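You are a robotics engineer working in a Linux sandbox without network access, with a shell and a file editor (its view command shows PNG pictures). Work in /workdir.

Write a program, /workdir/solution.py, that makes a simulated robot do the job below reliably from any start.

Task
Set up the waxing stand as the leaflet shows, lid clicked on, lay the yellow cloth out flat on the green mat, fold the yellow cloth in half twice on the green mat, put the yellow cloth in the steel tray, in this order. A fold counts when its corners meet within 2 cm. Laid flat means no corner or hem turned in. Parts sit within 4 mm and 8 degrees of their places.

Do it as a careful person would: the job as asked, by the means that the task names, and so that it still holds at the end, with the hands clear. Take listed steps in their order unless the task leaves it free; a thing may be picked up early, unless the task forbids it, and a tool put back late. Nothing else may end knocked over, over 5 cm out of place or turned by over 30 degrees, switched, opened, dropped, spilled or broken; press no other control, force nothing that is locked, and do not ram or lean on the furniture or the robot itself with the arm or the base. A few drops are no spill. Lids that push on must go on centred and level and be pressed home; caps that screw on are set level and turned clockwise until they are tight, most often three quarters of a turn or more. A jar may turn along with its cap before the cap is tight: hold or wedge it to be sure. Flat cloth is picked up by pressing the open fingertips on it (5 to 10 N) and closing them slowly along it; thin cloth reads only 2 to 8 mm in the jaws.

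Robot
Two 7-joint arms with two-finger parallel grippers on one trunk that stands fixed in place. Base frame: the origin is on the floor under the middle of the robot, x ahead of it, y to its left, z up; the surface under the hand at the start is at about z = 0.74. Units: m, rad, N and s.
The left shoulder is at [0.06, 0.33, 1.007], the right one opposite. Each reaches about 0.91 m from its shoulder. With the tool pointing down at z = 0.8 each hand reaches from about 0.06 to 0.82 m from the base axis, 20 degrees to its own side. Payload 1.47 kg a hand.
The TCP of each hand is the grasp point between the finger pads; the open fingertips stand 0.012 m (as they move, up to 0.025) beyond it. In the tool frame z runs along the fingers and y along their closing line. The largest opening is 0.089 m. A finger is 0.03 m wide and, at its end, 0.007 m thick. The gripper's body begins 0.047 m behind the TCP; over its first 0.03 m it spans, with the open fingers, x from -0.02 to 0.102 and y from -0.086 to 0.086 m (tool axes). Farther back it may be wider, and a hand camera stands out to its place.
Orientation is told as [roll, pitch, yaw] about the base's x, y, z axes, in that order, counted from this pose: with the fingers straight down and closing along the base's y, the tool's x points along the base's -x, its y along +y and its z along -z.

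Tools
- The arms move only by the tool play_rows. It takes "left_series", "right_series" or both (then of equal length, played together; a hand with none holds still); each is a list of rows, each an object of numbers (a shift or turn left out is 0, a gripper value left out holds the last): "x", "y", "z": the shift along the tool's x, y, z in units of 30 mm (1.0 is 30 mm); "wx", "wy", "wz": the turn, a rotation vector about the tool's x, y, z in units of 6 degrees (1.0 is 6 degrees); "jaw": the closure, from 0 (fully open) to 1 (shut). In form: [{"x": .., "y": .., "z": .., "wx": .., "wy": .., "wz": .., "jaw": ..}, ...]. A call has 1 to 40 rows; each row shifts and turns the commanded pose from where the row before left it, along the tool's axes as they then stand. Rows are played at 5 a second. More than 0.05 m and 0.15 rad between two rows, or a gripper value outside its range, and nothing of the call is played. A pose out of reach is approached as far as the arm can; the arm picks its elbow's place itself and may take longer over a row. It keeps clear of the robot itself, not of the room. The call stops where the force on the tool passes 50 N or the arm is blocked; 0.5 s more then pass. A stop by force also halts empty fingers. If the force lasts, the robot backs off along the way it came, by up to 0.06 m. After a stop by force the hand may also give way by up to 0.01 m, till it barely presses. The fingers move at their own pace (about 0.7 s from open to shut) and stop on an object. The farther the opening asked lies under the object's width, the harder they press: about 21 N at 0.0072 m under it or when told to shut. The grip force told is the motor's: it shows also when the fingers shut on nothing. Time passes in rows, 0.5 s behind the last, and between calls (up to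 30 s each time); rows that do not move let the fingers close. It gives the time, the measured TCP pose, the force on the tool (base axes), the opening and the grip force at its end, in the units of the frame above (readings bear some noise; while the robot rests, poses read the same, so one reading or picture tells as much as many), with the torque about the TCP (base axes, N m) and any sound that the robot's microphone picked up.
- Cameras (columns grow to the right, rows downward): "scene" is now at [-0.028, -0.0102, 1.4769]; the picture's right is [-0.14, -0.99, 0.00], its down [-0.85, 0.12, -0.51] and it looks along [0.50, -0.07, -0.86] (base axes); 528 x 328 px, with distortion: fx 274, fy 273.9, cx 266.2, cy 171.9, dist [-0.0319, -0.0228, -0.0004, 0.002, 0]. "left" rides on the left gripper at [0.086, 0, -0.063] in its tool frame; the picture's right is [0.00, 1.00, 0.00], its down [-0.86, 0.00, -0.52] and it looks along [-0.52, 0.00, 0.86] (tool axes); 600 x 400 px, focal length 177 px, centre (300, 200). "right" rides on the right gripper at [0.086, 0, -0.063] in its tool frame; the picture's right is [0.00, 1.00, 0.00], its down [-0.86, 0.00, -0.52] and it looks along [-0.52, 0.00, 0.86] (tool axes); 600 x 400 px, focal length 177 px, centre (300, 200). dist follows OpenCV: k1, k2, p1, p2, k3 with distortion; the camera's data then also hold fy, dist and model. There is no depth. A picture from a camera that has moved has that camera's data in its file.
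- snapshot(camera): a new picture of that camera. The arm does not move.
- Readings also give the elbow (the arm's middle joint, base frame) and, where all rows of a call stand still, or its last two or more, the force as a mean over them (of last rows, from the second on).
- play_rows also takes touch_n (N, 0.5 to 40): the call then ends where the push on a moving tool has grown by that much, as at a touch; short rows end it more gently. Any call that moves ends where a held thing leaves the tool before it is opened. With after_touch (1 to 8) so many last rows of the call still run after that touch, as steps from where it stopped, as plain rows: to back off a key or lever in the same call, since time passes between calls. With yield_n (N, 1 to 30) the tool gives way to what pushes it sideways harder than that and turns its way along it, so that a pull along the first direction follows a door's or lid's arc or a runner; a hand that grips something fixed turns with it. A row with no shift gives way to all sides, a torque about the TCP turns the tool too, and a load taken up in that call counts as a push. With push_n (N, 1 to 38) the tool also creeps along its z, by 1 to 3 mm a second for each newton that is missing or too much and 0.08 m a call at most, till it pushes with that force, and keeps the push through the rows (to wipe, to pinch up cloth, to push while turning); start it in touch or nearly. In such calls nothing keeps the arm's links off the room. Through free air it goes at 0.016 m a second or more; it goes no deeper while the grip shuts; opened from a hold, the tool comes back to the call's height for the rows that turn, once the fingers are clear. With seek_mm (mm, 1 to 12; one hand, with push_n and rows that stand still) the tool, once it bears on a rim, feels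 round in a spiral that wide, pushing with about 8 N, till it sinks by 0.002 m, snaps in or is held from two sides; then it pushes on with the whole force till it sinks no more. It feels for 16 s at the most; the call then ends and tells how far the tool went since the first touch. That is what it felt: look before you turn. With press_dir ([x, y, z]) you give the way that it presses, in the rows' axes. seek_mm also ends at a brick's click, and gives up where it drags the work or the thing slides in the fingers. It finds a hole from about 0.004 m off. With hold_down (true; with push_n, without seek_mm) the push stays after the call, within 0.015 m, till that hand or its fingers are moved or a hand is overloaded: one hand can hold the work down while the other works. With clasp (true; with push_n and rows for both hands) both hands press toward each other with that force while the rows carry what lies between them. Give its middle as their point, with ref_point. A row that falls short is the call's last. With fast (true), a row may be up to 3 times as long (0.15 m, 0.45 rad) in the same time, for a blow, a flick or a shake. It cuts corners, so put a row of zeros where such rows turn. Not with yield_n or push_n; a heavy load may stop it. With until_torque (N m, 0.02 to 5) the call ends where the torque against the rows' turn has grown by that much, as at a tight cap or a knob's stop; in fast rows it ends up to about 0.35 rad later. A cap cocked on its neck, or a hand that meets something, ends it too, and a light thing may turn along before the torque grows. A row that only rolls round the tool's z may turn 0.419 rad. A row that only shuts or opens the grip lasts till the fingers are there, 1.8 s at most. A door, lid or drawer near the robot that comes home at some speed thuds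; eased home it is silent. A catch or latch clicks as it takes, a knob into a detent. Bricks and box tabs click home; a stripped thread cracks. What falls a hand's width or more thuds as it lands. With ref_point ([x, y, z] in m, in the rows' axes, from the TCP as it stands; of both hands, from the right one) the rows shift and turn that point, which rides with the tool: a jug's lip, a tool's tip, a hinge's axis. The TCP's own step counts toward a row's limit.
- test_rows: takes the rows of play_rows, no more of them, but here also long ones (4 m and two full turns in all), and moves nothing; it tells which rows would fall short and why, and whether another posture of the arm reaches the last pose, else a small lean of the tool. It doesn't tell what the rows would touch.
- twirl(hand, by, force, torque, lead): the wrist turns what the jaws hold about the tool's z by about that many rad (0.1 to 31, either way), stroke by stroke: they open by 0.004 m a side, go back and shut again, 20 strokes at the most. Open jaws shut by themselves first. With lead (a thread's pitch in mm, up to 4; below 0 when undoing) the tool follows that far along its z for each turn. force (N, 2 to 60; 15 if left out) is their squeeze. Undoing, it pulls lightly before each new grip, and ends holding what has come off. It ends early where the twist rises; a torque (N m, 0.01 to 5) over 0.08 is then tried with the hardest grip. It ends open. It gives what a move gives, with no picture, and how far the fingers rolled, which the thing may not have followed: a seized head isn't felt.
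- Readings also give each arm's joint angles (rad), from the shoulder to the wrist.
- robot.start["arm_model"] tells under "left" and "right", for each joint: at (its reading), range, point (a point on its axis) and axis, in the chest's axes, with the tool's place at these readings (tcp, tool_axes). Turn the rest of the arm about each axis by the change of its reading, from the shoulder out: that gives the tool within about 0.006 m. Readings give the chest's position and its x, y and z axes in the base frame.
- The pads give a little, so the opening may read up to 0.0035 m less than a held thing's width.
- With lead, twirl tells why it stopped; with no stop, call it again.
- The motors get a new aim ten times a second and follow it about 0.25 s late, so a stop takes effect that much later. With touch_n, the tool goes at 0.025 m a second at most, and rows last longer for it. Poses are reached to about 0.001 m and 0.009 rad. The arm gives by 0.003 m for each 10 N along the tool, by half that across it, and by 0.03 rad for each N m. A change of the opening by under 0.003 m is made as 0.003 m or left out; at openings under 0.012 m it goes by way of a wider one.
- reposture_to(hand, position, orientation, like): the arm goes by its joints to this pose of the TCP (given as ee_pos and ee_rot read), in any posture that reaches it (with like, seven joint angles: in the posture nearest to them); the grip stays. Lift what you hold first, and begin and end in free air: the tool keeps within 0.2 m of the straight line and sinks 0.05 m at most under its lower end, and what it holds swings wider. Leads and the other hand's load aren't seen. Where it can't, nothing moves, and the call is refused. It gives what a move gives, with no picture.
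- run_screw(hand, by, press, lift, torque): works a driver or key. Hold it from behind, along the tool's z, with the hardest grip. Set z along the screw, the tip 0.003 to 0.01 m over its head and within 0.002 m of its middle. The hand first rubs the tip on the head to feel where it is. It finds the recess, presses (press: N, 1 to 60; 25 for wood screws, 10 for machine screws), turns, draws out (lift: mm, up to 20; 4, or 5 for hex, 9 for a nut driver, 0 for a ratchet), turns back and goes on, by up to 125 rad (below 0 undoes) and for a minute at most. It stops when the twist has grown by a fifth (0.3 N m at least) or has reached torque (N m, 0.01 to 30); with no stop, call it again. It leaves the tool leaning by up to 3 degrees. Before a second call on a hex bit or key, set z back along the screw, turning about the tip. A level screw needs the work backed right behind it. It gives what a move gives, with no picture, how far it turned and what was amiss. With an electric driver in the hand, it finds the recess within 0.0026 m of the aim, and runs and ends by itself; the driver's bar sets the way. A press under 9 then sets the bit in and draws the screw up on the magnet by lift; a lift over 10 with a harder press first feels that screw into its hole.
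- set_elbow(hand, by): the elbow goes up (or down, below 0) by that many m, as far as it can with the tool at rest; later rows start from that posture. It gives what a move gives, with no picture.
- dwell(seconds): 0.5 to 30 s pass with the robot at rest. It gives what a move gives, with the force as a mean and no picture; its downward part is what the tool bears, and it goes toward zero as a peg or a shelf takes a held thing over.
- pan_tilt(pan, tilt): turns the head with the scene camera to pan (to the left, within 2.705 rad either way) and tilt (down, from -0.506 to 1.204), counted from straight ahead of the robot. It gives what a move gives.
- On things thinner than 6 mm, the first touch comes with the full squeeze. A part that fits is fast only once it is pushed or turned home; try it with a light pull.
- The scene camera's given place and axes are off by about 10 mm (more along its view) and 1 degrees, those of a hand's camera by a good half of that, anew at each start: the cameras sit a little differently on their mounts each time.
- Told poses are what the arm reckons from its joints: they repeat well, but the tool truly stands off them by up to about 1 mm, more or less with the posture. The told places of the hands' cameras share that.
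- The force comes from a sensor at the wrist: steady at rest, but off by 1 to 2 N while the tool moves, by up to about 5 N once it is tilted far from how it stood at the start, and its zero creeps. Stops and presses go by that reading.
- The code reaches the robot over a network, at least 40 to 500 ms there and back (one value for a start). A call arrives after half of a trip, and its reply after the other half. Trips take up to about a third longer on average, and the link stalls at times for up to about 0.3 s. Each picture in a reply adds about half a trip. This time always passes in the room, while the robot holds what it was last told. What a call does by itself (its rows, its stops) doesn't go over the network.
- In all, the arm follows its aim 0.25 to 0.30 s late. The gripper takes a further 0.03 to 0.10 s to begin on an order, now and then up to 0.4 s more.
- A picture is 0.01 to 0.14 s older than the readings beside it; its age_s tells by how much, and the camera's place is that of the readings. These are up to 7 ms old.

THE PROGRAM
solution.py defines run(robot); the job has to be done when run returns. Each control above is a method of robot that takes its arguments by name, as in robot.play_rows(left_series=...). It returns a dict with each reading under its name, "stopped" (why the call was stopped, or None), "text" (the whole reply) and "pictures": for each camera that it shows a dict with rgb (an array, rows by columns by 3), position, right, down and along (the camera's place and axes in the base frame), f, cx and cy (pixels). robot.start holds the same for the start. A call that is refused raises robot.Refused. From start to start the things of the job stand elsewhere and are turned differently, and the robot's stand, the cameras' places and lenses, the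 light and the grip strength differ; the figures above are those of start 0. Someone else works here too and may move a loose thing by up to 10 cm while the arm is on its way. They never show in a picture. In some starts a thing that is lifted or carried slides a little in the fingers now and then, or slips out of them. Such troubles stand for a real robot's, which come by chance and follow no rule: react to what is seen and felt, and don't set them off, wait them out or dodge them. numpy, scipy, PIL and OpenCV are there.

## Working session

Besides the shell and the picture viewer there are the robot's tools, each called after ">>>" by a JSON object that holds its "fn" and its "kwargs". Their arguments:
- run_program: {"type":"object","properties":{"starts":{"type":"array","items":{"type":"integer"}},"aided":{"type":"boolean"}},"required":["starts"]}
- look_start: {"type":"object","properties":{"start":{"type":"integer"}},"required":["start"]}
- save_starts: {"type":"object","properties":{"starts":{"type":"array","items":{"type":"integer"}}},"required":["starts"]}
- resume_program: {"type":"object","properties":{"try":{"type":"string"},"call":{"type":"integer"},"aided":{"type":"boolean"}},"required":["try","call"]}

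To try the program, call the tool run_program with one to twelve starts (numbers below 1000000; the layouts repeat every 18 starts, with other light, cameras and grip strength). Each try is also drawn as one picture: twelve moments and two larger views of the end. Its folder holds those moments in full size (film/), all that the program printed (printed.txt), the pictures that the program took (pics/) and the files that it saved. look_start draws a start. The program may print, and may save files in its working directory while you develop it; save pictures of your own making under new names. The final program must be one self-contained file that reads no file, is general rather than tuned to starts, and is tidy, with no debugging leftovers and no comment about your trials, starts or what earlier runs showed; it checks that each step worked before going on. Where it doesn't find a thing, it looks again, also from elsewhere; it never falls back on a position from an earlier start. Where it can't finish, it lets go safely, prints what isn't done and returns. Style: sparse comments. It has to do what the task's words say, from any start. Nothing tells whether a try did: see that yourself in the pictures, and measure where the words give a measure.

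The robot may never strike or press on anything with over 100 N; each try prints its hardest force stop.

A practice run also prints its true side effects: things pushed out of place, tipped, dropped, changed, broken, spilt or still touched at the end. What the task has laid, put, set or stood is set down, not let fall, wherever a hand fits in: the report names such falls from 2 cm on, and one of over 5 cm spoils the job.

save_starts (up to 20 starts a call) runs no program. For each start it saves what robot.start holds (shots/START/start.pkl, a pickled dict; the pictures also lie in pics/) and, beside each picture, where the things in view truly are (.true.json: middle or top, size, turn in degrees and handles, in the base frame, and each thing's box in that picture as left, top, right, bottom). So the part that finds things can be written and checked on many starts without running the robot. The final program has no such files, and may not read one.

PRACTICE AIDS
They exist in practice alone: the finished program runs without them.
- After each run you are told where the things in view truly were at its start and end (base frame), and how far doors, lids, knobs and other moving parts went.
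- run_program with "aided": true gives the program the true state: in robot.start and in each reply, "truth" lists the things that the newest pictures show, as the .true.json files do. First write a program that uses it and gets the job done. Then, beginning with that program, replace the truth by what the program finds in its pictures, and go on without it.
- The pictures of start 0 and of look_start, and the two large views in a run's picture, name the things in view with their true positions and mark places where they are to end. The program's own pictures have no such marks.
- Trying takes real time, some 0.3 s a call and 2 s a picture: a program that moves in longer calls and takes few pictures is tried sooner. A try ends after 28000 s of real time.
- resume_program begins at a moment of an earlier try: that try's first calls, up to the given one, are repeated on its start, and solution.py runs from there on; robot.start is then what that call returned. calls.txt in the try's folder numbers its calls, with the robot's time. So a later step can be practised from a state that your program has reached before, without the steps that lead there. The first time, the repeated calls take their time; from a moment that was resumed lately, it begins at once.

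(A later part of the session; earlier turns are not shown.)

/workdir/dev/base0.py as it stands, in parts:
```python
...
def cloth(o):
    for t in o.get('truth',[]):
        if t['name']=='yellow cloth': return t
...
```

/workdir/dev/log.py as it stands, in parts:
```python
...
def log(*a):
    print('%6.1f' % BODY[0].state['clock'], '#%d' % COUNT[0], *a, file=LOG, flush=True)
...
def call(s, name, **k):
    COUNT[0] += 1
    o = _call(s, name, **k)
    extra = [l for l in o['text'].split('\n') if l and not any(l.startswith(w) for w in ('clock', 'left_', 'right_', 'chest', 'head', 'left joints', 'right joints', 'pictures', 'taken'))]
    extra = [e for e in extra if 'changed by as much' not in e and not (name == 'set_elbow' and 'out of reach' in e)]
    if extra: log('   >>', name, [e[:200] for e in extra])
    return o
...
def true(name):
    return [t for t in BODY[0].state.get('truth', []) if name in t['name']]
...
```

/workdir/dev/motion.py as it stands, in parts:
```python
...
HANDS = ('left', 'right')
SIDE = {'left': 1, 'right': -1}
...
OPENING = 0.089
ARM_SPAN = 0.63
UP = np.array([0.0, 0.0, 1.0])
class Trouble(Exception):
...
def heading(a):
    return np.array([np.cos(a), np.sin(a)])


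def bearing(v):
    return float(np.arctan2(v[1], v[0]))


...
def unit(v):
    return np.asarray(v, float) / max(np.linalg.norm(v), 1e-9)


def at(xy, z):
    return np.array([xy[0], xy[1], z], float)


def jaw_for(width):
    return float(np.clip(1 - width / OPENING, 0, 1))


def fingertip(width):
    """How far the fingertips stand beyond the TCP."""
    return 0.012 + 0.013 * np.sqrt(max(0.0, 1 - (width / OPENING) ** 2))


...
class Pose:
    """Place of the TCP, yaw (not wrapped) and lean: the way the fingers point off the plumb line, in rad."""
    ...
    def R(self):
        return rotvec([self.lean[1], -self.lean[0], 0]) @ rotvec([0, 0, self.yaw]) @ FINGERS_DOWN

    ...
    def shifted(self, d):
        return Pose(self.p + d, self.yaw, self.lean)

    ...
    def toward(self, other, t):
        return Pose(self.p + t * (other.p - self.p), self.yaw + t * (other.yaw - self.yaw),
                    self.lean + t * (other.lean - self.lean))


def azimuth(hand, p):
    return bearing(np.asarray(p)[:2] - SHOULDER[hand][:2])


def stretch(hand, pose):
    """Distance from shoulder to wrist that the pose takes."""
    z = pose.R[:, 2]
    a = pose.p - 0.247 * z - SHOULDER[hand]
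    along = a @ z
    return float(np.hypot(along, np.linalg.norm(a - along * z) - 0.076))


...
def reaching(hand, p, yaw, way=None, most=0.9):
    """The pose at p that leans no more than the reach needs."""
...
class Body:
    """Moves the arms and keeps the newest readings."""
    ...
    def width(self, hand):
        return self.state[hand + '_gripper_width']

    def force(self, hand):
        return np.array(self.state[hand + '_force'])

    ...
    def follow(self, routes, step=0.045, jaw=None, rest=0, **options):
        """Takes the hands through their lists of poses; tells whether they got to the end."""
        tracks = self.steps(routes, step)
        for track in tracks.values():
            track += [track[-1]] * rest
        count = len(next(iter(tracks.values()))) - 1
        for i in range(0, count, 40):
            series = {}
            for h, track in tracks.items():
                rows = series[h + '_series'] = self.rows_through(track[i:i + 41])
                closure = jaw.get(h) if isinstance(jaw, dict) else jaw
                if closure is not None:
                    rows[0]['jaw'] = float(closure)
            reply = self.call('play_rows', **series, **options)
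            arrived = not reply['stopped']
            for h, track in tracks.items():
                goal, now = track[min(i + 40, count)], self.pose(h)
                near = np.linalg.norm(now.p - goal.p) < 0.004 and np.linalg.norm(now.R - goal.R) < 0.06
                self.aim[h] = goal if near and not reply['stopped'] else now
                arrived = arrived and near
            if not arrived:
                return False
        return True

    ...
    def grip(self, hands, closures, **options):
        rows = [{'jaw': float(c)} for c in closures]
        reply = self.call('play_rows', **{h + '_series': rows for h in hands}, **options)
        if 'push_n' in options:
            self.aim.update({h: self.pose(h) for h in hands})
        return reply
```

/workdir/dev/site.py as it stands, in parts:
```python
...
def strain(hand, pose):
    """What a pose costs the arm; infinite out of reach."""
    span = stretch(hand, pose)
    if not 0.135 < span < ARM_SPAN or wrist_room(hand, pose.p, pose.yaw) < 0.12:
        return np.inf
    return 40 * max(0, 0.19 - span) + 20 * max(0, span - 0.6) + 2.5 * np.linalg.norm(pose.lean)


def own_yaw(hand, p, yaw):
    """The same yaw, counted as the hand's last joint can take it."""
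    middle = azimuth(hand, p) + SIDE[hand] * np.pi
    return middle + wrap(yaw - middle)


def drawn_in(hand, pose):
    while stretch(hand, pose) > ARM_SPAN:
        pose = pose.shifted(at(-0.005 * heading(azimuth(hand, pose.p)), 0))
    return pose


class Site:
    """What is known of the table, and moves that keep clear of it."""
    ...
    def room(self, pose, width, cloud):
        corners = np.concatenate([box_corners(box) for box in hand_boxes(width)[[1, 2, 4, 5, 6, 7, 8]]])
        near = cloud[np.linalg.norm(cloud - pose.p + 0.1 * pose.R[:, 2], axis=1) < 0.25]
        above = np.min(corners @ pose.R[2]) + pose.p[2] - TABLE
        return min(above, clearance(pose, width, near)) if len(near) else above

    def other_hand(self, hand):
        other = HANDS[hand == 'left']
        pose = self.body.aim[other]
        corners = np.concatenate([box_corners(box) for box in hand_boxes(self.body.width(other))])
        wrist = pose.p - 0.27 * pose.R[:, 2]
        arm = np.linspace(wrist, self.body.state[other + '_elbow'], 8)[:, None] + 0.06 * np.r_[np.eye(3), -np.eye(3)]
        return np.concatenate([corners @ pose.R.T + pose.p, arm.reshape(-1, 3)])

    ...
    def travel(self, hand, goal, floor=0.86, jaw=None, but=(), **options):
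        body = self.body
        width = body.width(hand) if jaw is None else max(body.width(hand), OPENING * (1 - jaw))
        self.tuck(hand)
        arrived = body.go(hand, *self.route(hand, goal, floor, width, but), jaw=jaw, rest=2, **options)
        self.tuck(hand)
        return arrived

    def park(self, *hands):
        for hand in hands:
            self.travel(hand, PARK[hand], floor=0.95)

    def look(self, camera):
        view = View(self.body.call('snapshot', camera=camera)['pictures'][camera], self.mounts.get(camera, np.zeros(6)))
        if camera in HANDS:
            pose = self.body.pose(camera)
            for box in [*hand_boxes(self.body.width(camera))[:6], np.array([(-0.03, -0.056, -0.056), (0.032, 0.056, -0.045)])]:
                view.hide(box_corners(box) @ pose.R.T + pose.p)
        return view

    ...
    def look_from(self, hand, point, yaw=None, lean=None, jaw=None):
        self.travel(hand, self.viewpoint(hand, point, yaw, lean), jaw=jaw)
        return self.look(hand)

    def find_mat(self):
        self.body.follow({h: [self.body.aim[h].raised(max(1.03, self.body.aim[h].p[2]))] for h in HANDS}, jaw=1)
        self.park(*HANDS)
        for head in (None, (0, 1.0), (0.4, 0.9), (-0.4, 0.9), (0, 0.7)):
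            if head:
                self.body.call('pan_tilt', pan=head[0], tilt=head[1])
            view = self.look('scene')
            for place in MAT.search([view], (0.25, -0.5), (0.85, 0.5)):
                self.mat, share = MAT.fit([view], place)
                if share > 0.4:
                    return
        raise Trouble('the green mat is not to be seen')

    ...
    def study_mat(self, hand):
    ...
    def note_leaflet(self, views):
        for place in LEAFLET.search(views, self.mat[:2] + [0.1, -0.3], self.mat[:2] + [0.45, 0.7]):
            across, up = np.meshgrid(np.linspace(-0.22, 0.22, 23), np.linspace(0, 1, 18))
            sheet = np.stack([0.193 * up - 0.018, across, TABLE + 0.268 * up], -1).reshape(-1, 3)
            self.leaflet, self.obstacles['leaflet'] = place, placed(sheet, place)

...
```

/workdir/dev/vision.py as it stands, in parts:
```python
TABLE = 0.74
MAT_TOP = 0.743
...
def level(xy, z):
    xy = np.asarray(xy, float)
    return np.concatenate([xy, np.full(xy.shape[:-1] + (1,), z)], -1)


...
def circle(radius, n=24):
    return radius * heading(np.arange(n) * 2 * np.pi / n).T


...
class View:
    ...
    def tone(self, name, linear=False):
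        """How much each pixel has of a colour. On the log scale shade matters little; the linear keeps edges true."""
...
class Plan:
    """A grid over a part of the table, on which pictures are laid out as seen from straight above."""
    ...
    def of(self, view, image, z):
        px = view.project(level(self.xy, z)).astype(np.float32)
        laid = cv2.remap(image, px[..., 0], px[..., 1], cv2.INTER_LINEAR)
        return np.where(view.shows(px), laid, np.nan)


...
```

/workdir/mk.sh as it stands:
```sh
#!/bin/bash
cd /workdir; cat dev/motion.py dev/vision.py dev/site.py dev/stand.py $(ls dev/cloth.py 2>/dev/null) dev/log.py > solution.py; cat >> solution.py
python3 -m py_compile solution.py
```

View /workdir/v/a.png

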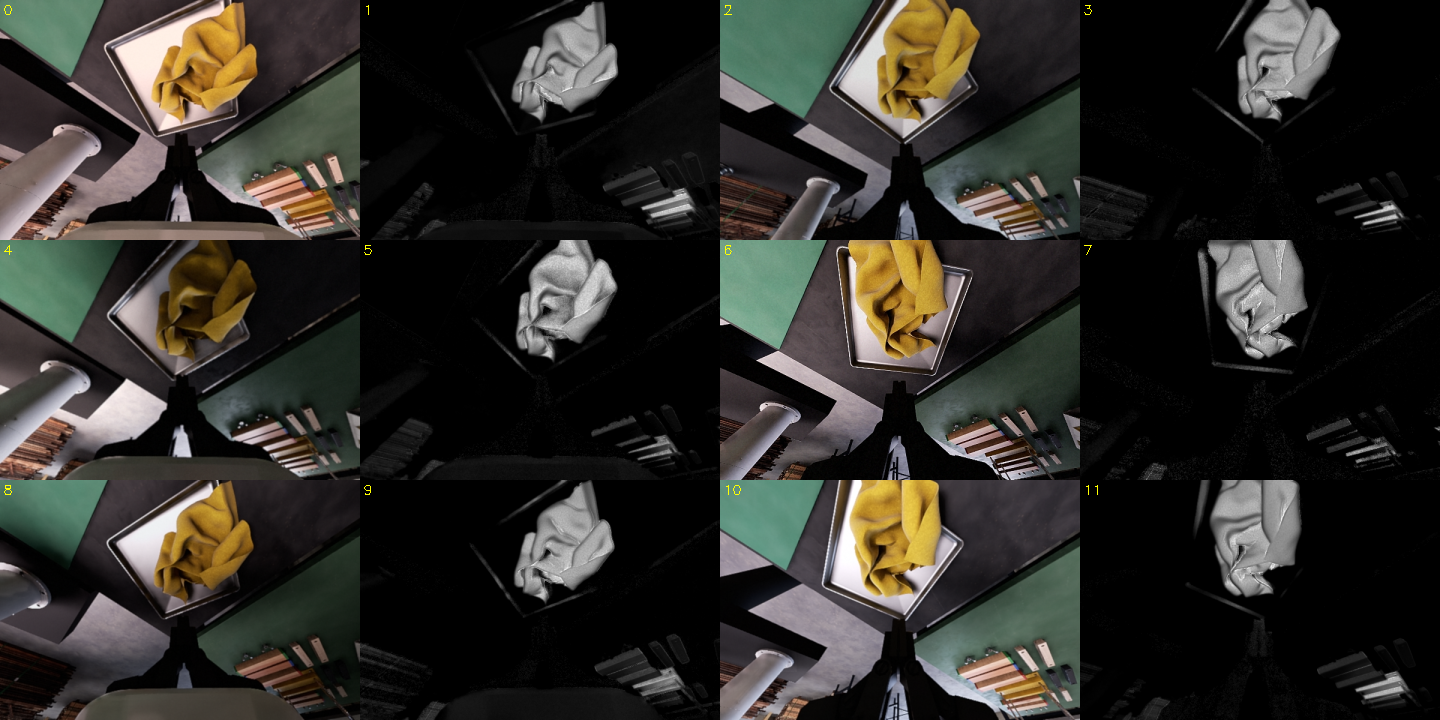

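```bash
cd /workdir; cat > dev/cloth.py <<'E'


CLOTH = 0.3
LYING = MAT_TOP + 0.002
SHUT = fingertip(0)


class Slipped(Trouble):
    pass


def across(v):
    return np.array([-v[1], v[0]])


class Silhouette:
    """The largest yellow patch around a point, as seen from above."""

    def __init__(self, views, centre, half, z=LYING, cell=0.001, least=0.35):
        plan = self.plan = Plan(centre - half, centre + half, cell)
        total = weights = 0
        for view in views:
            laid = plan.of(view, view.tone('yellow'), z)
            weight = np.isfinite(laid) / np.linalg.norm(level(plan.xy, z) - view.position, axis=-1) ** 8
            total, weights = total + weight * np.nan_to_num(laid), weights + weight
        image = cv2.GaussianBlur((total / np.maximum(weights, 1e-9)).astype(np.float32), (0, 0), 1)
        labels, count = ndimage.label(ndimage.binary_opening(image > least, iterations=2))
        self.mask = ndimage.binary_fill_holes(labels == 1 + np.argmax(np.bincount(labels.ravel(), minlength=2)[1:]))
        self.share = self.mask.sum() * (cell / CLOTH) ** 2
        if self.share > 0.03:
            self.mask |= ndimage.binary_dilation(self.mask, iterations=4, mask=image > least)
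            edge = max(cv2.findContours(self.mask.astype(np.uint8), cv2.RETR_EXTERNAL, cv2.CHAIN_APPROX_NONE)[0], key=len)
            self.points, self.edge = plan.xy[self.mask], plan.xy[edge[:, 0, 1], edge[:, 0, 0]]
            self.centre = self.points.mean(0)
            self.whole = not (ndimage.binary_dilation(self.mask, iterations=2) & (weights == 0)).any()

    def __bool__(self):
        return bool(self.share > 0.03)

    def thickest(self):
        depth = ndimage.distance_transform_edt(self.mask)
        return self.plan.xy[np.unravel_index(depth.argmax(), depth.shape)]

    def tip(self, way):
        """The point that lies farthest that way, and the direction from it into the cloth."""
        reach = self.edge @ way
        tip = self.edge[reach > reach.max() - 0.0015]
        tip = tip[np.linalg.norm(tip - tip[len(tip) // 2], axis=1) < 0.02].mean(0)
        return tip, unit(self.points[np.linalg.norm(self.points - tip, axis=1) < 0.05].mean(0) - tip)


class Pinch:
    """The pads land on two points; the second stays where it is, unless they are to meet half way."""

    def __init__(self, outer, inner, yaw=None, centred=False):
        self.way, self.width = unit(inner - outer), np.linalg.norm(inner - outer)
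        self.middle, self.yaw = (outer + inner) / 2, yaw
        self.shift = 0 if centred else self.width / 2

    @staticmethod
    def at_tip(tip, inward, yaw=None, begin=-0.012, end=0.03):
        return Pinch(tip + begin * inward, tip + end * inward, yaw)


class Cloth:
    """Handles the cloth with both hands."""

    def __init__(self, site):
        self.site, self.body = site, site.body
        self.centre = site.mat[:2] + [np.interp(site.mat[0], (0.42, 0.58), (0.025, -0.025)), -0.012]

    def spot(self, ahead, aside, z):
        return at(self.centre + [ahead, aside], z)

    def aside(self, hand):
        side = SIDE[hand]
        y = side * max(0.42, side * self.centre[1] + 0.42)
        self.site.travel(hand, Pose([0.36, y, 1.05], side * 1.6), floor=0.92)

    def look_at(self, hand, point, height=0.2, yaw=None, half=0.2, **options):
        view = self.site.look_from(hand, at(point, MAT_TOP + height), yaw, jaw=1)
        return Silhouette([view], np.asarray(point), half, **options)

    def survey(self):
        """Both hands look at their halves of the mat."""
        site, mat = self.site, self.site.mat
        poses = {h: Pose(at(mat[:2] + [mat[0] * -0.1 + 0.05, side * 0.16], 0.925), side * np.pi / 2) for h, side in SIDE.items()}
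        self.bring(poses, jaw=1)
        return Silhouette([site.look(h) for h in HANDS], mat[:2], 0.25)

    def bring(self, poses, jaw=None, floor=0.83):
        """Takes empty hands to their poses, first the one that has the other least in its way."""
        site, body = self.site, self.body
        for hand in sorted(poses, key=lambda h: -site.room(poses[h], OPENING, site.other_hand(h))):
            if not site.travel(hand, poses[hand], floor, jaw.get(hand) if isinstance(jaw, dict) else jaw):
                site.travel(hand, poses[hand], floor + 0.05)

    def touching(self, hand, point, yaw, width, z):
        """The pose that has the fingertips' lowest edge at the point, leaning across the jaws if the reach needs it."""
        way = heading(yaw) * np.sign(np.cos(yaw - azimuth(hand, point)))
        for lean in np.arange(0, 0.8, 0.02):
            pose = Pose(at(point, z), yaw, lean * way)
            low = fingertip(width) * pose.R[:, 2] - 0.015 * at(way * np.cos(lean) * min(0.7, 8 * lean), np.sin(lean))
            pose = pose.shifted(-low)
            if stretch(hand, pose.shifted(0.05 * UP)) < ARM_SPAN:
                break
        return pose

    def pinch_pose(self, hand, pinch, z):
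        cloud, options = np.r_[self.site.cloud(), self.site.other_hand(hand)], []
        for turn in (-np.pi / 2, np.pi / 2):
            yaw = own_yaw(hand, pinch.middle, bearing(pinch.way) + turn)
            pose = self.touching(hand, pinch.middle, yaw, pinch.width, z)
            wish = self.body.aim[hand].yaw if pinch.yaw is None else pinch.yaw
            cost = strain(hand, pose) + abs(yaw - wish) * (0.2 if pinch.yaw is None else 2)
            options.append((cost + 500 * max(0, 0.015 - self.site.room(pose, pinch.width, cloud)), turn, pose))
        return min(options)[2]

    def pinch(self, pinches, push=5, top=LYING):
        """Pinches up the cloth and lifts it a little; tells whether each of the hands has it."""
        body = self.body
        poses = {h: self.pinch_pose(h, p, top + 0.004) for h, p in pinches.items()}
        jaws = {h: jaw_for(p.width) for h, p in pinches.items()}
        self.bring({h: p.shifted(0.05 * UP) for h, p in poses.items()}, jaws)
        body.follow({h: [p] for h, p in poses.items()}, step=0.02, rest=1)
        for hand, pinch in pinches.items():
            back = poses[hand].R.T
            pressing = dict(push_n=push, press_dir=[float(v) for v in back @ -UP])
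            for _ in range(3):
                body.grip([hand], [jaws[hand]] * 7, **pressing)
                if body.force(hand)[2] > push / 2:
                    break
            step = dict(zip('xyz', map(float, back @ at(pinch.shift * pinch.way, 0) / 8 / 0.03)))
            rows = [dict(step, jaw=float(j)) for j in np.linspace(jaws[hand], 1, 9)[1:]]
            body.call('play_rows', **{hand + '_series': rows + [{'jaw': 1.0}] * 2}, **pressing)
            body.aim[hand] = body.pose(hand)
            log('pinched', hand, body.aim[hand].p, body.aim[hand].lean, body.width(hand), body.force(hand))
        for _ in range(2):
            body.follow({h: [body.aim[h].shifted(0.012 * UP)] for h in pinches}, jaw=1, rest=2)
        log('lifted', [body.width(h) for h in pinches]); cloth_truth()
        return self.holding(*pinches)

    def holding(self, *hands):
        return all(self.body.width(h) > 0.0008 for h in hands)

    def carry(self, routes, step=0.03, **options):
        body = self.body
        for leg in zip(*routes.values()):
            for _ in range(3):
                arrived = body.follow({h: [p] for h, p in zip(routes, leg)}, step=step, **options)
                if not self.holding(*routes):
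                    raise Slipped('the cloth slipped out of the fingers')
                if arrived or 'touch_n' in options:
                    break

    def held(self, hand, point, yaw):
        return reaching(hand, point, yaw, most=1.2)

    def let_go(self, *hands):
        body = self.body
        body.grip(hands, [jaw_for(0.03)] * 2)
        body.follow({h: [drawn_in(h, body.aim[h].shifted(0.06 * UP))] for h in hands}, step=0.02)

    def find(self):
        """Looks for the cloth with the head; gives a point on it."""
        site = self.site
        for pan, tilt in ((-0.35, 0.95), (0, 1.0), (-0.7, 0.9), (0.4, 0.9)):
            self.body.call('pan_tilt', pan=pan, tilt=tilt)
            seen = Silhouette([site.look('scene')], site.mat[:2] + [0, -0.1], 0.55, cell=0.004, least=0.5)
            if seen.share > 0.06:
                return seen.thickest()
        raise Trouble('the yellow cloth is not to be seen')

    def take_heap(self):
        point = self.find()
        for attempt in range(4):
            seen = self.look_at('right', point, 0.25, z=TABLE + 0.025, least=0.45)
            point = seen.thickest() if seen else self.find()
            way = heading(self.body.aim['right'].yaw + np.pi / 2 + 0.8 * attempt) * (0.02 + 0.004 * attempt)
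            if seen and self.pinch({'right': Pinch(point - way, point + way, centred=True)}, top=TABLE + 0.03):
                return
        raise Trouble('the cloth could not be picked up')

    def trail(self):
        """Lets the cloth hang from the right hand and draws it out over the mat."""
        here, top = self.body.aim['right'], 1.205
        start, end = self.spot(-0.11, 0.11, top), self.spot(0.13, -0.14, 0.79)
        way = [at((here.p + start) / 2, top) if here.p[1] > start[1] - 0.1 else at(here.p, top), start]
        way += list(np.linspace(start - 0.03 * UP, end, 4)[1:])
        yaws = np.linspace(here.yaw, -2.3, len(way))
        self.carry({'right': [self.held('right', p, yaw) for p, yaw in zip(way, yaws)]}, step=0.04)
        log('trailed'); cloth_truth()
        return unit(start[:2] - end[:2])

    def take_tip(self, hand, way, near, yaw=None, **place):
        for attempt in range(3):
            seen = self.look_at(hand, near, 0.2, yaw)
            if not seen:
                return False
            near, inward = seen.tip(way)
            log('tip', near, inward); show(seen, near)
            if self.pinch({hand: Pinch.at_tip(near, inward, yaw, **place)}):
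                return True
            self.let_go(hand)
        return False

    def lay(self, apart, depth, full=False):
        """Lets the cloth hang between the hands and lays it down away from the robot."""
        body, half = self.body, 0.15 - 0.021
        top = MAT_TOP + SHUT + depth + 0.015
        here = {h: body.aim[h] for h in HANDS}
        gap = min(apart, np.linalg.norm(here['left'].p - here['right'].p))

        def poses(ahead, z, gap, yaw):
            return {h: [self.held(h, self.spot(ahead, side * gap / 2, z), side * yaw)] for h, side in SIDE.items()}

        first = poses(-0.14, top, gap, 1.2)
        self.carry({h: [self.held(h, at(here[h].toward(first[h][0], 0.5).p, (top + TABLE) / 2 + 0.03),
                                  (here[h].yaw + first[h][0].yaw) / 2)] + first[h] for h in HANDS})
        if gap < apart - 0.003:
            self.carry(poses(-0.14, top, apart, 1.2), step=0.006, touch_n=4)
            gap = np.linalg.norm(body.aim['left'].p - body.aim['right'].p) - (0.006 if body.state['stopped'] else 0)
        log('hanging', round(gap, 3)); cloth_truth(); self.site.look('scene')
        for ahead, z, yaw in ((-0.14, top - 0.03, 1.2), (-0.03, top - 0.14, 1.8), (half - 0.05, 0.81, 2.36), (half, 0.777, 2.36)):
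            self.carry(poses(ahead, z, gap, yaw))
        log('laid'); cloth_truth()

    def release(self):
        body = self.body
        body.grip(HANDS, [jaw_for(0.02)])
        out = {h: at(0.045 * unit([1, side]), 0) for h, side in SIDE.items()}
        body.follow({h: [self.held(h, body.aim[h].p + out[h] + z * UP, body.aim[h].yaw) for z in (0, 0.05)] for h in HANDS}, step=0.012)

    def open_up(self):
        """From any state to hanging by two neighbouring corners, and down on the mat."""
        self.aside('left')
        self.take_heap()
        way = self.trail()
        self.let_go('right')
        if not self.take_tip('right', way, self.spot(-0.08, 0.08, 0)[:2]):
            return False
        way = self.trail()
        if not self.take_tip('left', way, self.spot(-0.08, 0.08, 0)[:2], 0.8):
            return False
        self.lay(0.33, 0.25)
        self.let_go('left')
        if not self.take_tip('left', np.array([-1.0, 0]), self.spot(-0.06, 0, 0)[:2], 1.57, begin=0.02, end=0.065):
            return False
        self.lay(0.24, 0.3)
        self.release()
        return True

    def relay(self, seen):
        pinches = {h: Pinch.at_tip(*seen.tip(unit([-1, side])), side * 0.8) for h, side in SIDE.items()}
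        if not self.pinch(pinches):
            self.let_go(*HANDS)
            return False
        self.lay(0.26, 0.29)
        self.release()
        return True
E
cat >> dev/log.py <<'E'
import pickle
def own():
    c = true('yellow cloth')
    return np.array(c[0]['own_corners']) if c else None
def cloth_truth(tag=''):
    c = true('yellow cloth')
    if c:
        o = own()
        log('   TRUE', tag, c[0]['own_corners'], 'open', c[0]['lies_open'], 'top', c[0]['top_z'], 'd01 12 23 30 02 13', [round(1000 * np.linalg.norm(o[i] - o[j])) for i, j in ((0, 1), (1, 2), (2, 3), (3, 0), (0, 2), (1, 3))])
SHOWN = [0]
def show(seen, *points):
    im = np.repeat(seen.mask[..., None].astype(np.uint8) * 120, 3, 2)
    def px(p): return tuple(int(v) for v in np.rint((np.asarray(p)[:2] - seen.plan.xy[0, 0]) / seen.plan.cell)[::-1])
    for p in points: cv2.circle(im, px(p), 4, (0, 255, 0), 1)
    if own() is not None:
        for p in own(): cv2.circle(im, px(p), 3, (0, 0, 255), -1)
    SHOWN[0] += 1
    cv2.imwrite('sil_%02d.png' % SHOWN[0], im[::-1, ::-1])
def checkpoint(site, tag):
    pickle.dump({k: v for k, v in vars(site).items() if k != 'body'}, open('site.pkl', 'wb'))
    log('CHECKPOINT', tag)
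E
cat > dev/run_spread.py <<'E'
def run(robot):
    b=Body(robot);site=Site(b)
    site.find_mat();log('mat',site.mat)
    views=site.study_mat('left');site.note_leaflet(views);site.park('left')
    site.study_mat('right');site.park('right');checkpoint(site,'calibrated');log(site.mat,site.leaflet)
    c=Cloth(site)
    if not c.open_up(): log('FAILED');return
    for i in range(2):
        seen=c.survey();log('share',seen.share,seen.whole);cloth_truth();show(seen);checkpoint(site,'laid')
        if not c.relay(seen): log('FAILED relay')
    seen=c.survey();log('share',seen.share,seen.whole);cloth_truth();show(seen);checkpoint(site,'laid')
E
./mk.sh < dev/run_spread.py
```

```text
(no output)
```

>>> {"fn": "run_program", "kwargs": {"starts": [0,3,12,13,17,5], "aided": true}}

```text
start 0: the program ran to its end; ended at 150 s after 77 calls; force stops 0; side effects: none; picture: runs/036_start0/film.png
truly, at the start (base frame, m): wax pot middle [0.537, 0.386, 0.769], turned -16.0 degrees; felt dauber middle [0.383, 0.382, 0.777], turned -5.0 degrees; billet rest middle [0.43, 0.245, 0.767], turned 23.0 degrees; billet rest middle [0.6, 0.287, 0.767], turned -104.0 degrees; sample billet middle [0.55, 0.465, 0.752], turned 175.0 degrees; pot lid middle [0.51, 0.237, 0.748], turned -161.0 degrees; yellow cloth middle [0.429, -0.445, 0.763], its own corners [[0.423, -0.402, 0.745], [0.339, -0.497, 0.774], [0.42, -0.467, 0.774], [0.565, -0.412, 0.741]], 28% lying open; green mat top [0.435, -0.055, 0.743], turned -90.0 degrees; wax tray top [0.403, -0.431, 0.744], turned -117.0 degrees; steel tray middle [0.403, -0.431, 0.752], turned -117.0 degrees; leaflet middle [0.789, 0.153, 0.873], turned -90.0 degrees
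truly, at the end (base frame, m): wax pot middle [0.537, 0.386, 0.769], turned -16.0 degrees; felt dauber middle [0.383, 0.382, 0.777], turned -5.0 degrees; billet rest middle [0.43, 0.245, 0.767], turned 23.0 degrees; billet rest middle [0.6, 0.287, 0.767], turned -104.0 degrees; sample billet middle [0.55, 0.465, 0.752], turned 175.0 degrees; pot lid middle [0.51, 0.237, 0.748], turned -161.0 degrees; yellow cloth middle [0.527, -0.166, 0.76], its own corners [[0.456, -0.042, 0.744], [0.423, -0.076, 0.744], [0.536, -0.234, 0.803], [0.517, -0.147, 0.744]], 26% lying open; green mat top [0.435, -0.055, 0.743], turned -90.0 degrees; wax tray top [0.403, -0.431, 0.744], turned -117.0 degrees; steel tray middle [0.403, -0.431, 0.752], turned -117.0 degrees; leaflet middle [0.789, 0.153, 0.873], turned -90.0 degrees

start 3: the program ran to its end; ended at 327 s after 167 calls; force stops 0; side effects: none; picture: runs/036_start3/film.png
truly, at the start (base frame, m): wax pot middle [0.668, 0.324, 0.769], turned -151.0 degrees; felt dauber middle [0.482, 0.424, 0.777], turned -149.0 degrees; billet rest middle [0.518, 0.512, 0.767], turned -102.0 degrees; billet rest middle [0.57, 0.411, 0.767], turned -175.0 degrees; sample billet middle [0.655, 0.567, 0.752], turned -101.0 degrees; pot lid middle [0.642, 0.42, 0.748], turned -179.0 degrees; yellow cloth middle [0.484, -0.259, 0.763], its own corners [[0.457, -0.226, 0.745], [0.436, -0.351, 0.774], [0.489, -0.282, 0.774], [0.582, -0.158, 0.741]], 28% lying open; green mat top [0.485, 0.095, 0.743], turned -90.0 degrees; wax tray top [0.454, -0.261, 0.744], turned -84.0 degrees; steel tray middle [0.454, -0.261, 0.752], turned -84.0 degrees; leaflet middle [0.832, 0.356, 0.873], turned -86.0 degrees
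truly, at the end (base frame, m): wax pot middle [0.668, 0.324, 0.769], turned -151.0 degrees; felt dauber middle [0.482, 0.424, 0.777], turned -149.0 degrees; billet rest middle [0.518, 0.512, 0.767], turned -102.0 degrees; billet rest middle [0.57, 0.411, 0.767], turned -175.0 degrees; sample billet middle [0.655, 0.567, 0.752], turned -101.0 degrees; pot lid middle [0.642, 0.42, 0.748], turned -179.0 degrees; yellow cloth middle [0.519, 0.086, 0.746], its own corners [[0.367, -0.057, 0.755], [0.628, -0.032, 0.749], [0.628, 0.24, 0.751], [0.38, 0.238, 0.744]], 82% lying open; green mat top [0.485, 0.095, 0.743], turned -90.0 degrees; wax tray top [0.454, -0.261, 0.744], turned -84.0 degrees; steel tray middle [0.454, -0.261, 0.752], turned -84.0 degrees; leaflet middle [0.832, 0.356, 0.873], turned -86.0 degrees

start 12: the program ran to its end; ended at 264 s after 144 calls; force stops 2, the hardest at 58 N; side effects: none; picture: runs/036_start12/film.png
truly, at the start (base frame, m): wax pot middle [0.582, 0.282, 0.769], turned 9.0 degrees; felt dauber middle [0.607, 0.411, 0.777], turned -156.0 degrees; billet rest middle [0.574, 0.196, 0.767], turned 105.0 degrees; billet rest middle [0.786, 0.067, 0.767], turned 92.0 degrees; sample billet middle [0.707, 0.271, 0.752], turned -21.0 degrees; pot lid middle [0.728, 0.413, 0.748], turned -49.0 degrees; yellow cloth middle [0.616, -0.408, 0.763], its own corners [[0.575, -0.395, 0.745], [0.622, -0.512, 0.774], [0.632, -0.426, 0.775], [0.647, -0.272, 0.741]], 28% lying open; green mat top [0.535, -0.055, 0.743], turned -90.0 degrees; wax tray top [0.592, -0.426, 0.744], turned -53.0 degrees; steel tray middle [0.592, -0.426, 0.752], turned -53.0 degrees
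truly, at the end (base frame, m): wax pot middle [0.582, 0.282, 0.769], turned 9.0 degrees; felt dauber middle [0.607, 0.411, 0.777], turned -156.0 degrees; billet rest middle [0.574, 0.196, 0.767], turned 105.0 degrees; billet rest middle [0.786, 0.067, 0.767], turned 92.0 degrees; sample billet middle [0.707, 0.271, 0.752], turned -21.0 degrees; pot lid middle [0.728, 0.413, 0.748], turned -49.0 degrees; yellow cloth middle [0.552, -0.081, 0.746], its own corners [[0.449, -0.243, 0.744], [0.646, -0.183, 0.761], [0.685, 0.093, 0.75], [0.4, 0.041, 0.743]], 85% lying open; green mat top [0.535, -0.055, 0.743], turned -90.0 degrees; wax tray top [0.592, -0.426, 0.744], turned -53.0 degrees; steel tray middle [0.592, -0.426, 0.752], turned -53.0 degrees; leaflet middle [0.902, 0.32, 0.873], turned -91.0 degrees

start 13: the program ran to its end; ended at 303 s after 163 calls; force stops 0; side effects: none; picture: runs/036_start13/film.png
truly, at the start (base frame, m): wax pot middle [0.39, 0.065, 0.769], turned 144.0 degrees; felt dauber middle [0.352, 0.239, 0.777], turned 171.0 degrees; billet rest middle [0.474, 0.129, 0.767], turned 16.0 degrees; billet rest middle [0.513, 0.044, 0.767], turned 92.0 degrees; sample billet middle [0.462, 0.292, 0.752], turned -26.0 degrees; pot lid middle [0.39, 0.167, 0.748], turned 93.0 degrees; yellow cloth middle [0.413, -0.595, 0.763], its own corners [[0.402, -0.554, 0.745], [0.33, -0.658, 0.774], [0.407, -0.618, 0.774], [0.544, -0.546, 0.741]], 28% lying open; green mat top [0.385, -0.205, 0.743], turned -90.0 degrees; wax tray top [0.385, -0.585, 0.744], turned -110.0 degrees; steel tray middle [0.385, -0.585, 0.752], turned -110.0 degrees; leaflet middle [0.706, 0.082, 0.873], turned -84.0 degrees
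truly, at the end (base frame, m): wax pot middle [0.39, 0.065, 0.769], turned 144.0 degrees; felt dauber middle [0.352, 0.239, 0.777], turned 171.0 degrees; billet rest middle [0.474, 0.129, 0.767], turned 16.0 degrees; billet rest middle [0.513, 0.044, 0.767], turned 92.0 degrees; sample billet middle [0.462, 0.292, 0.752], turned -26.0 degrees; pot lid middle [0.39, 0.167, 0.748], turned 93.0 degrees; yellow cloth middle [0.418, -0.194, 0.747], its own corners [[0.271, -0.03, 0.744], [0.568, -0.085, 0.759], [0.557, -0.327, 0.75], [0.264, -0.338, 0.748]], 89% lying open; green mat top [0.385, -0.205, 0.743], turned -90.0 degrees; wax tray top [0.385, -0.585, 0.744], turned -110.0 degrees; steel tray middle [0.385, -0.585, 0.752], turned -110.0 degrees; leaflet middle [0.706, 0.082, 0.873], turned -84.0 degrees

start 17: the program ran to its end; ended at 316 s after 161 calls; force stops 1, the hardest at 51 N; side effects: wax cloth is still touched; picture: runs/036_start17/film.png
truly, at the start (base frame, m): wax pot middle [0.663, 0.2, 0.769], turned -87.0 degrees; felt dauber middle [0.683, 0.424, 0.777], turned 177.0 degrees; billet rest middle [0.796, 0.21, 0.767], turned 28.0 degrees; billet rest middle [0.88, 0.437, 0.767], turned -88.0 degrees; sample billet middle [0.722, 0.504, 0.752], turned 179.0 degrees; pot lid middle [0.678, 0.349, 0.748], turned 13.0 degrees; yellow cloth middle [0.692, -0.397, 0.763], its own corners [[0.659, -0.37, 0.745], [0.662, -0.496, 0.774], [0.7, -0.42, 0.775], [0.769, -0.28, 0.741]], 28% lying open; green mat top [0.685, -0.055, 0.743], turned -90.0 degrees; wax tray top [0.663, -0.405, 0.744], turned -74.0 degrees
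truly, at the end (base frame, m): wax pot middle [0.663, 0.2, 0.769], turned -87.0 degrees; felt dauber middle [0.683, 0.424, 0.777], turned 177.0 degrees; billet rest middle [0.796, 0.21, 0.767], turned 28.0 degrees; billet rest middle [0.88, 0.437, 0.767], turned -88.0 degrees; sample billet middle [0.722, 0.504, 0.752], turned 179.0 degrees; pot lid middle [0.678, 0.349, 0.748], turned 13.0 degrees; yellow cloth middle [0.73, 0.003, 0.792], its own corners [[0.597, 0.02, 0.744], [0.657, 0.088, 0.866], [0.765, -0.134, 0.744], [0.835, -0.045, 0.75]], 29% lying open; green mat top [0.685, -0.055, 0.743], turned -90.0 degrees; wax tray top [0.663, -0.405, 0.744], turned -74.0 degrees; steel tray middle [0.663, -0.405, 0.752], turned -74.0 degrees

start 5: the program ran to its end; ended at 317 s after 161 calls; force stops 2, the hardest at 68 N; side effects: none; picture: runs/036_start5/film.png
truly, at the start (base frame, m): wax pot middle [0.645, 0.593, 0.769], turned 171.0 degrees; felt dauber middle [0.558, 0.319, 0.777], turned 96.0 degrees; billet rest middle [0.49, 0.291, 0.767], turned -19.0 degrees; billet rest middle [0.683, 0.303, 0.767], turned 90.0 degrees; sample billet middle [0.665, 0.46, 0.752], turned 140.0 degrees; pot lid middle [0.53, 0.524, 0.748], turned 108.0 degrees; yellow cloth middle [0.611, -0.279, 0.763], its own corners [[0.587, -0.243, 0.745], [0.553, -0.365, 0.774], [0.613, -0.302, 0.774], [0.719, -0.189, 0.741]], 28% lying open; green mat top [0.535, 0.045, 0.743], turned -90.0 degrees; wax tray top [0.581, -0.278, 0.744], turned -90.0 degrees; steel tray middle [0.581, -0.278, 0.752], turned -90.0 degrees
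truly, at the end (base frame, m): wax pot middle [0.645, 0.593, 0.769], turned 171.0 degrees; felt dauber middle [0.558, 0.319, 0.777], turned 96.0 degrees; billet rest middle [0.49, 0.291, 0.767], turned -19.0 degrees; billet rest middle [0.683, 0.303, 0.767], turned 90.0 degrees; sample billet middle [0.665, 0.46, 0.752], turned 140.0 degrees; pot lid middle [0.53, 0.524, 0.748], turned 108.0 degrees; yellow cloth middle [0.545, 0.045, 0.746], its own corners [[0.671, -0.099, 0.756], [0.406, -0.082, 0.743], [0.439, 0.195, 0.762], [0.674, 0.171, 0.752]], 90% lying open; green mat top [0.535, 0.045, 0.743], turned -90.0 degrees; wax tray top [0.581, -0.278, 0.744], turned -90.0 degrees; steel tray middle [0.581, -0.278, 0.752], turned -90.0 degrees; leaflet middle [0.892, 0.435, 0.873], turned -91.0 degrees
```

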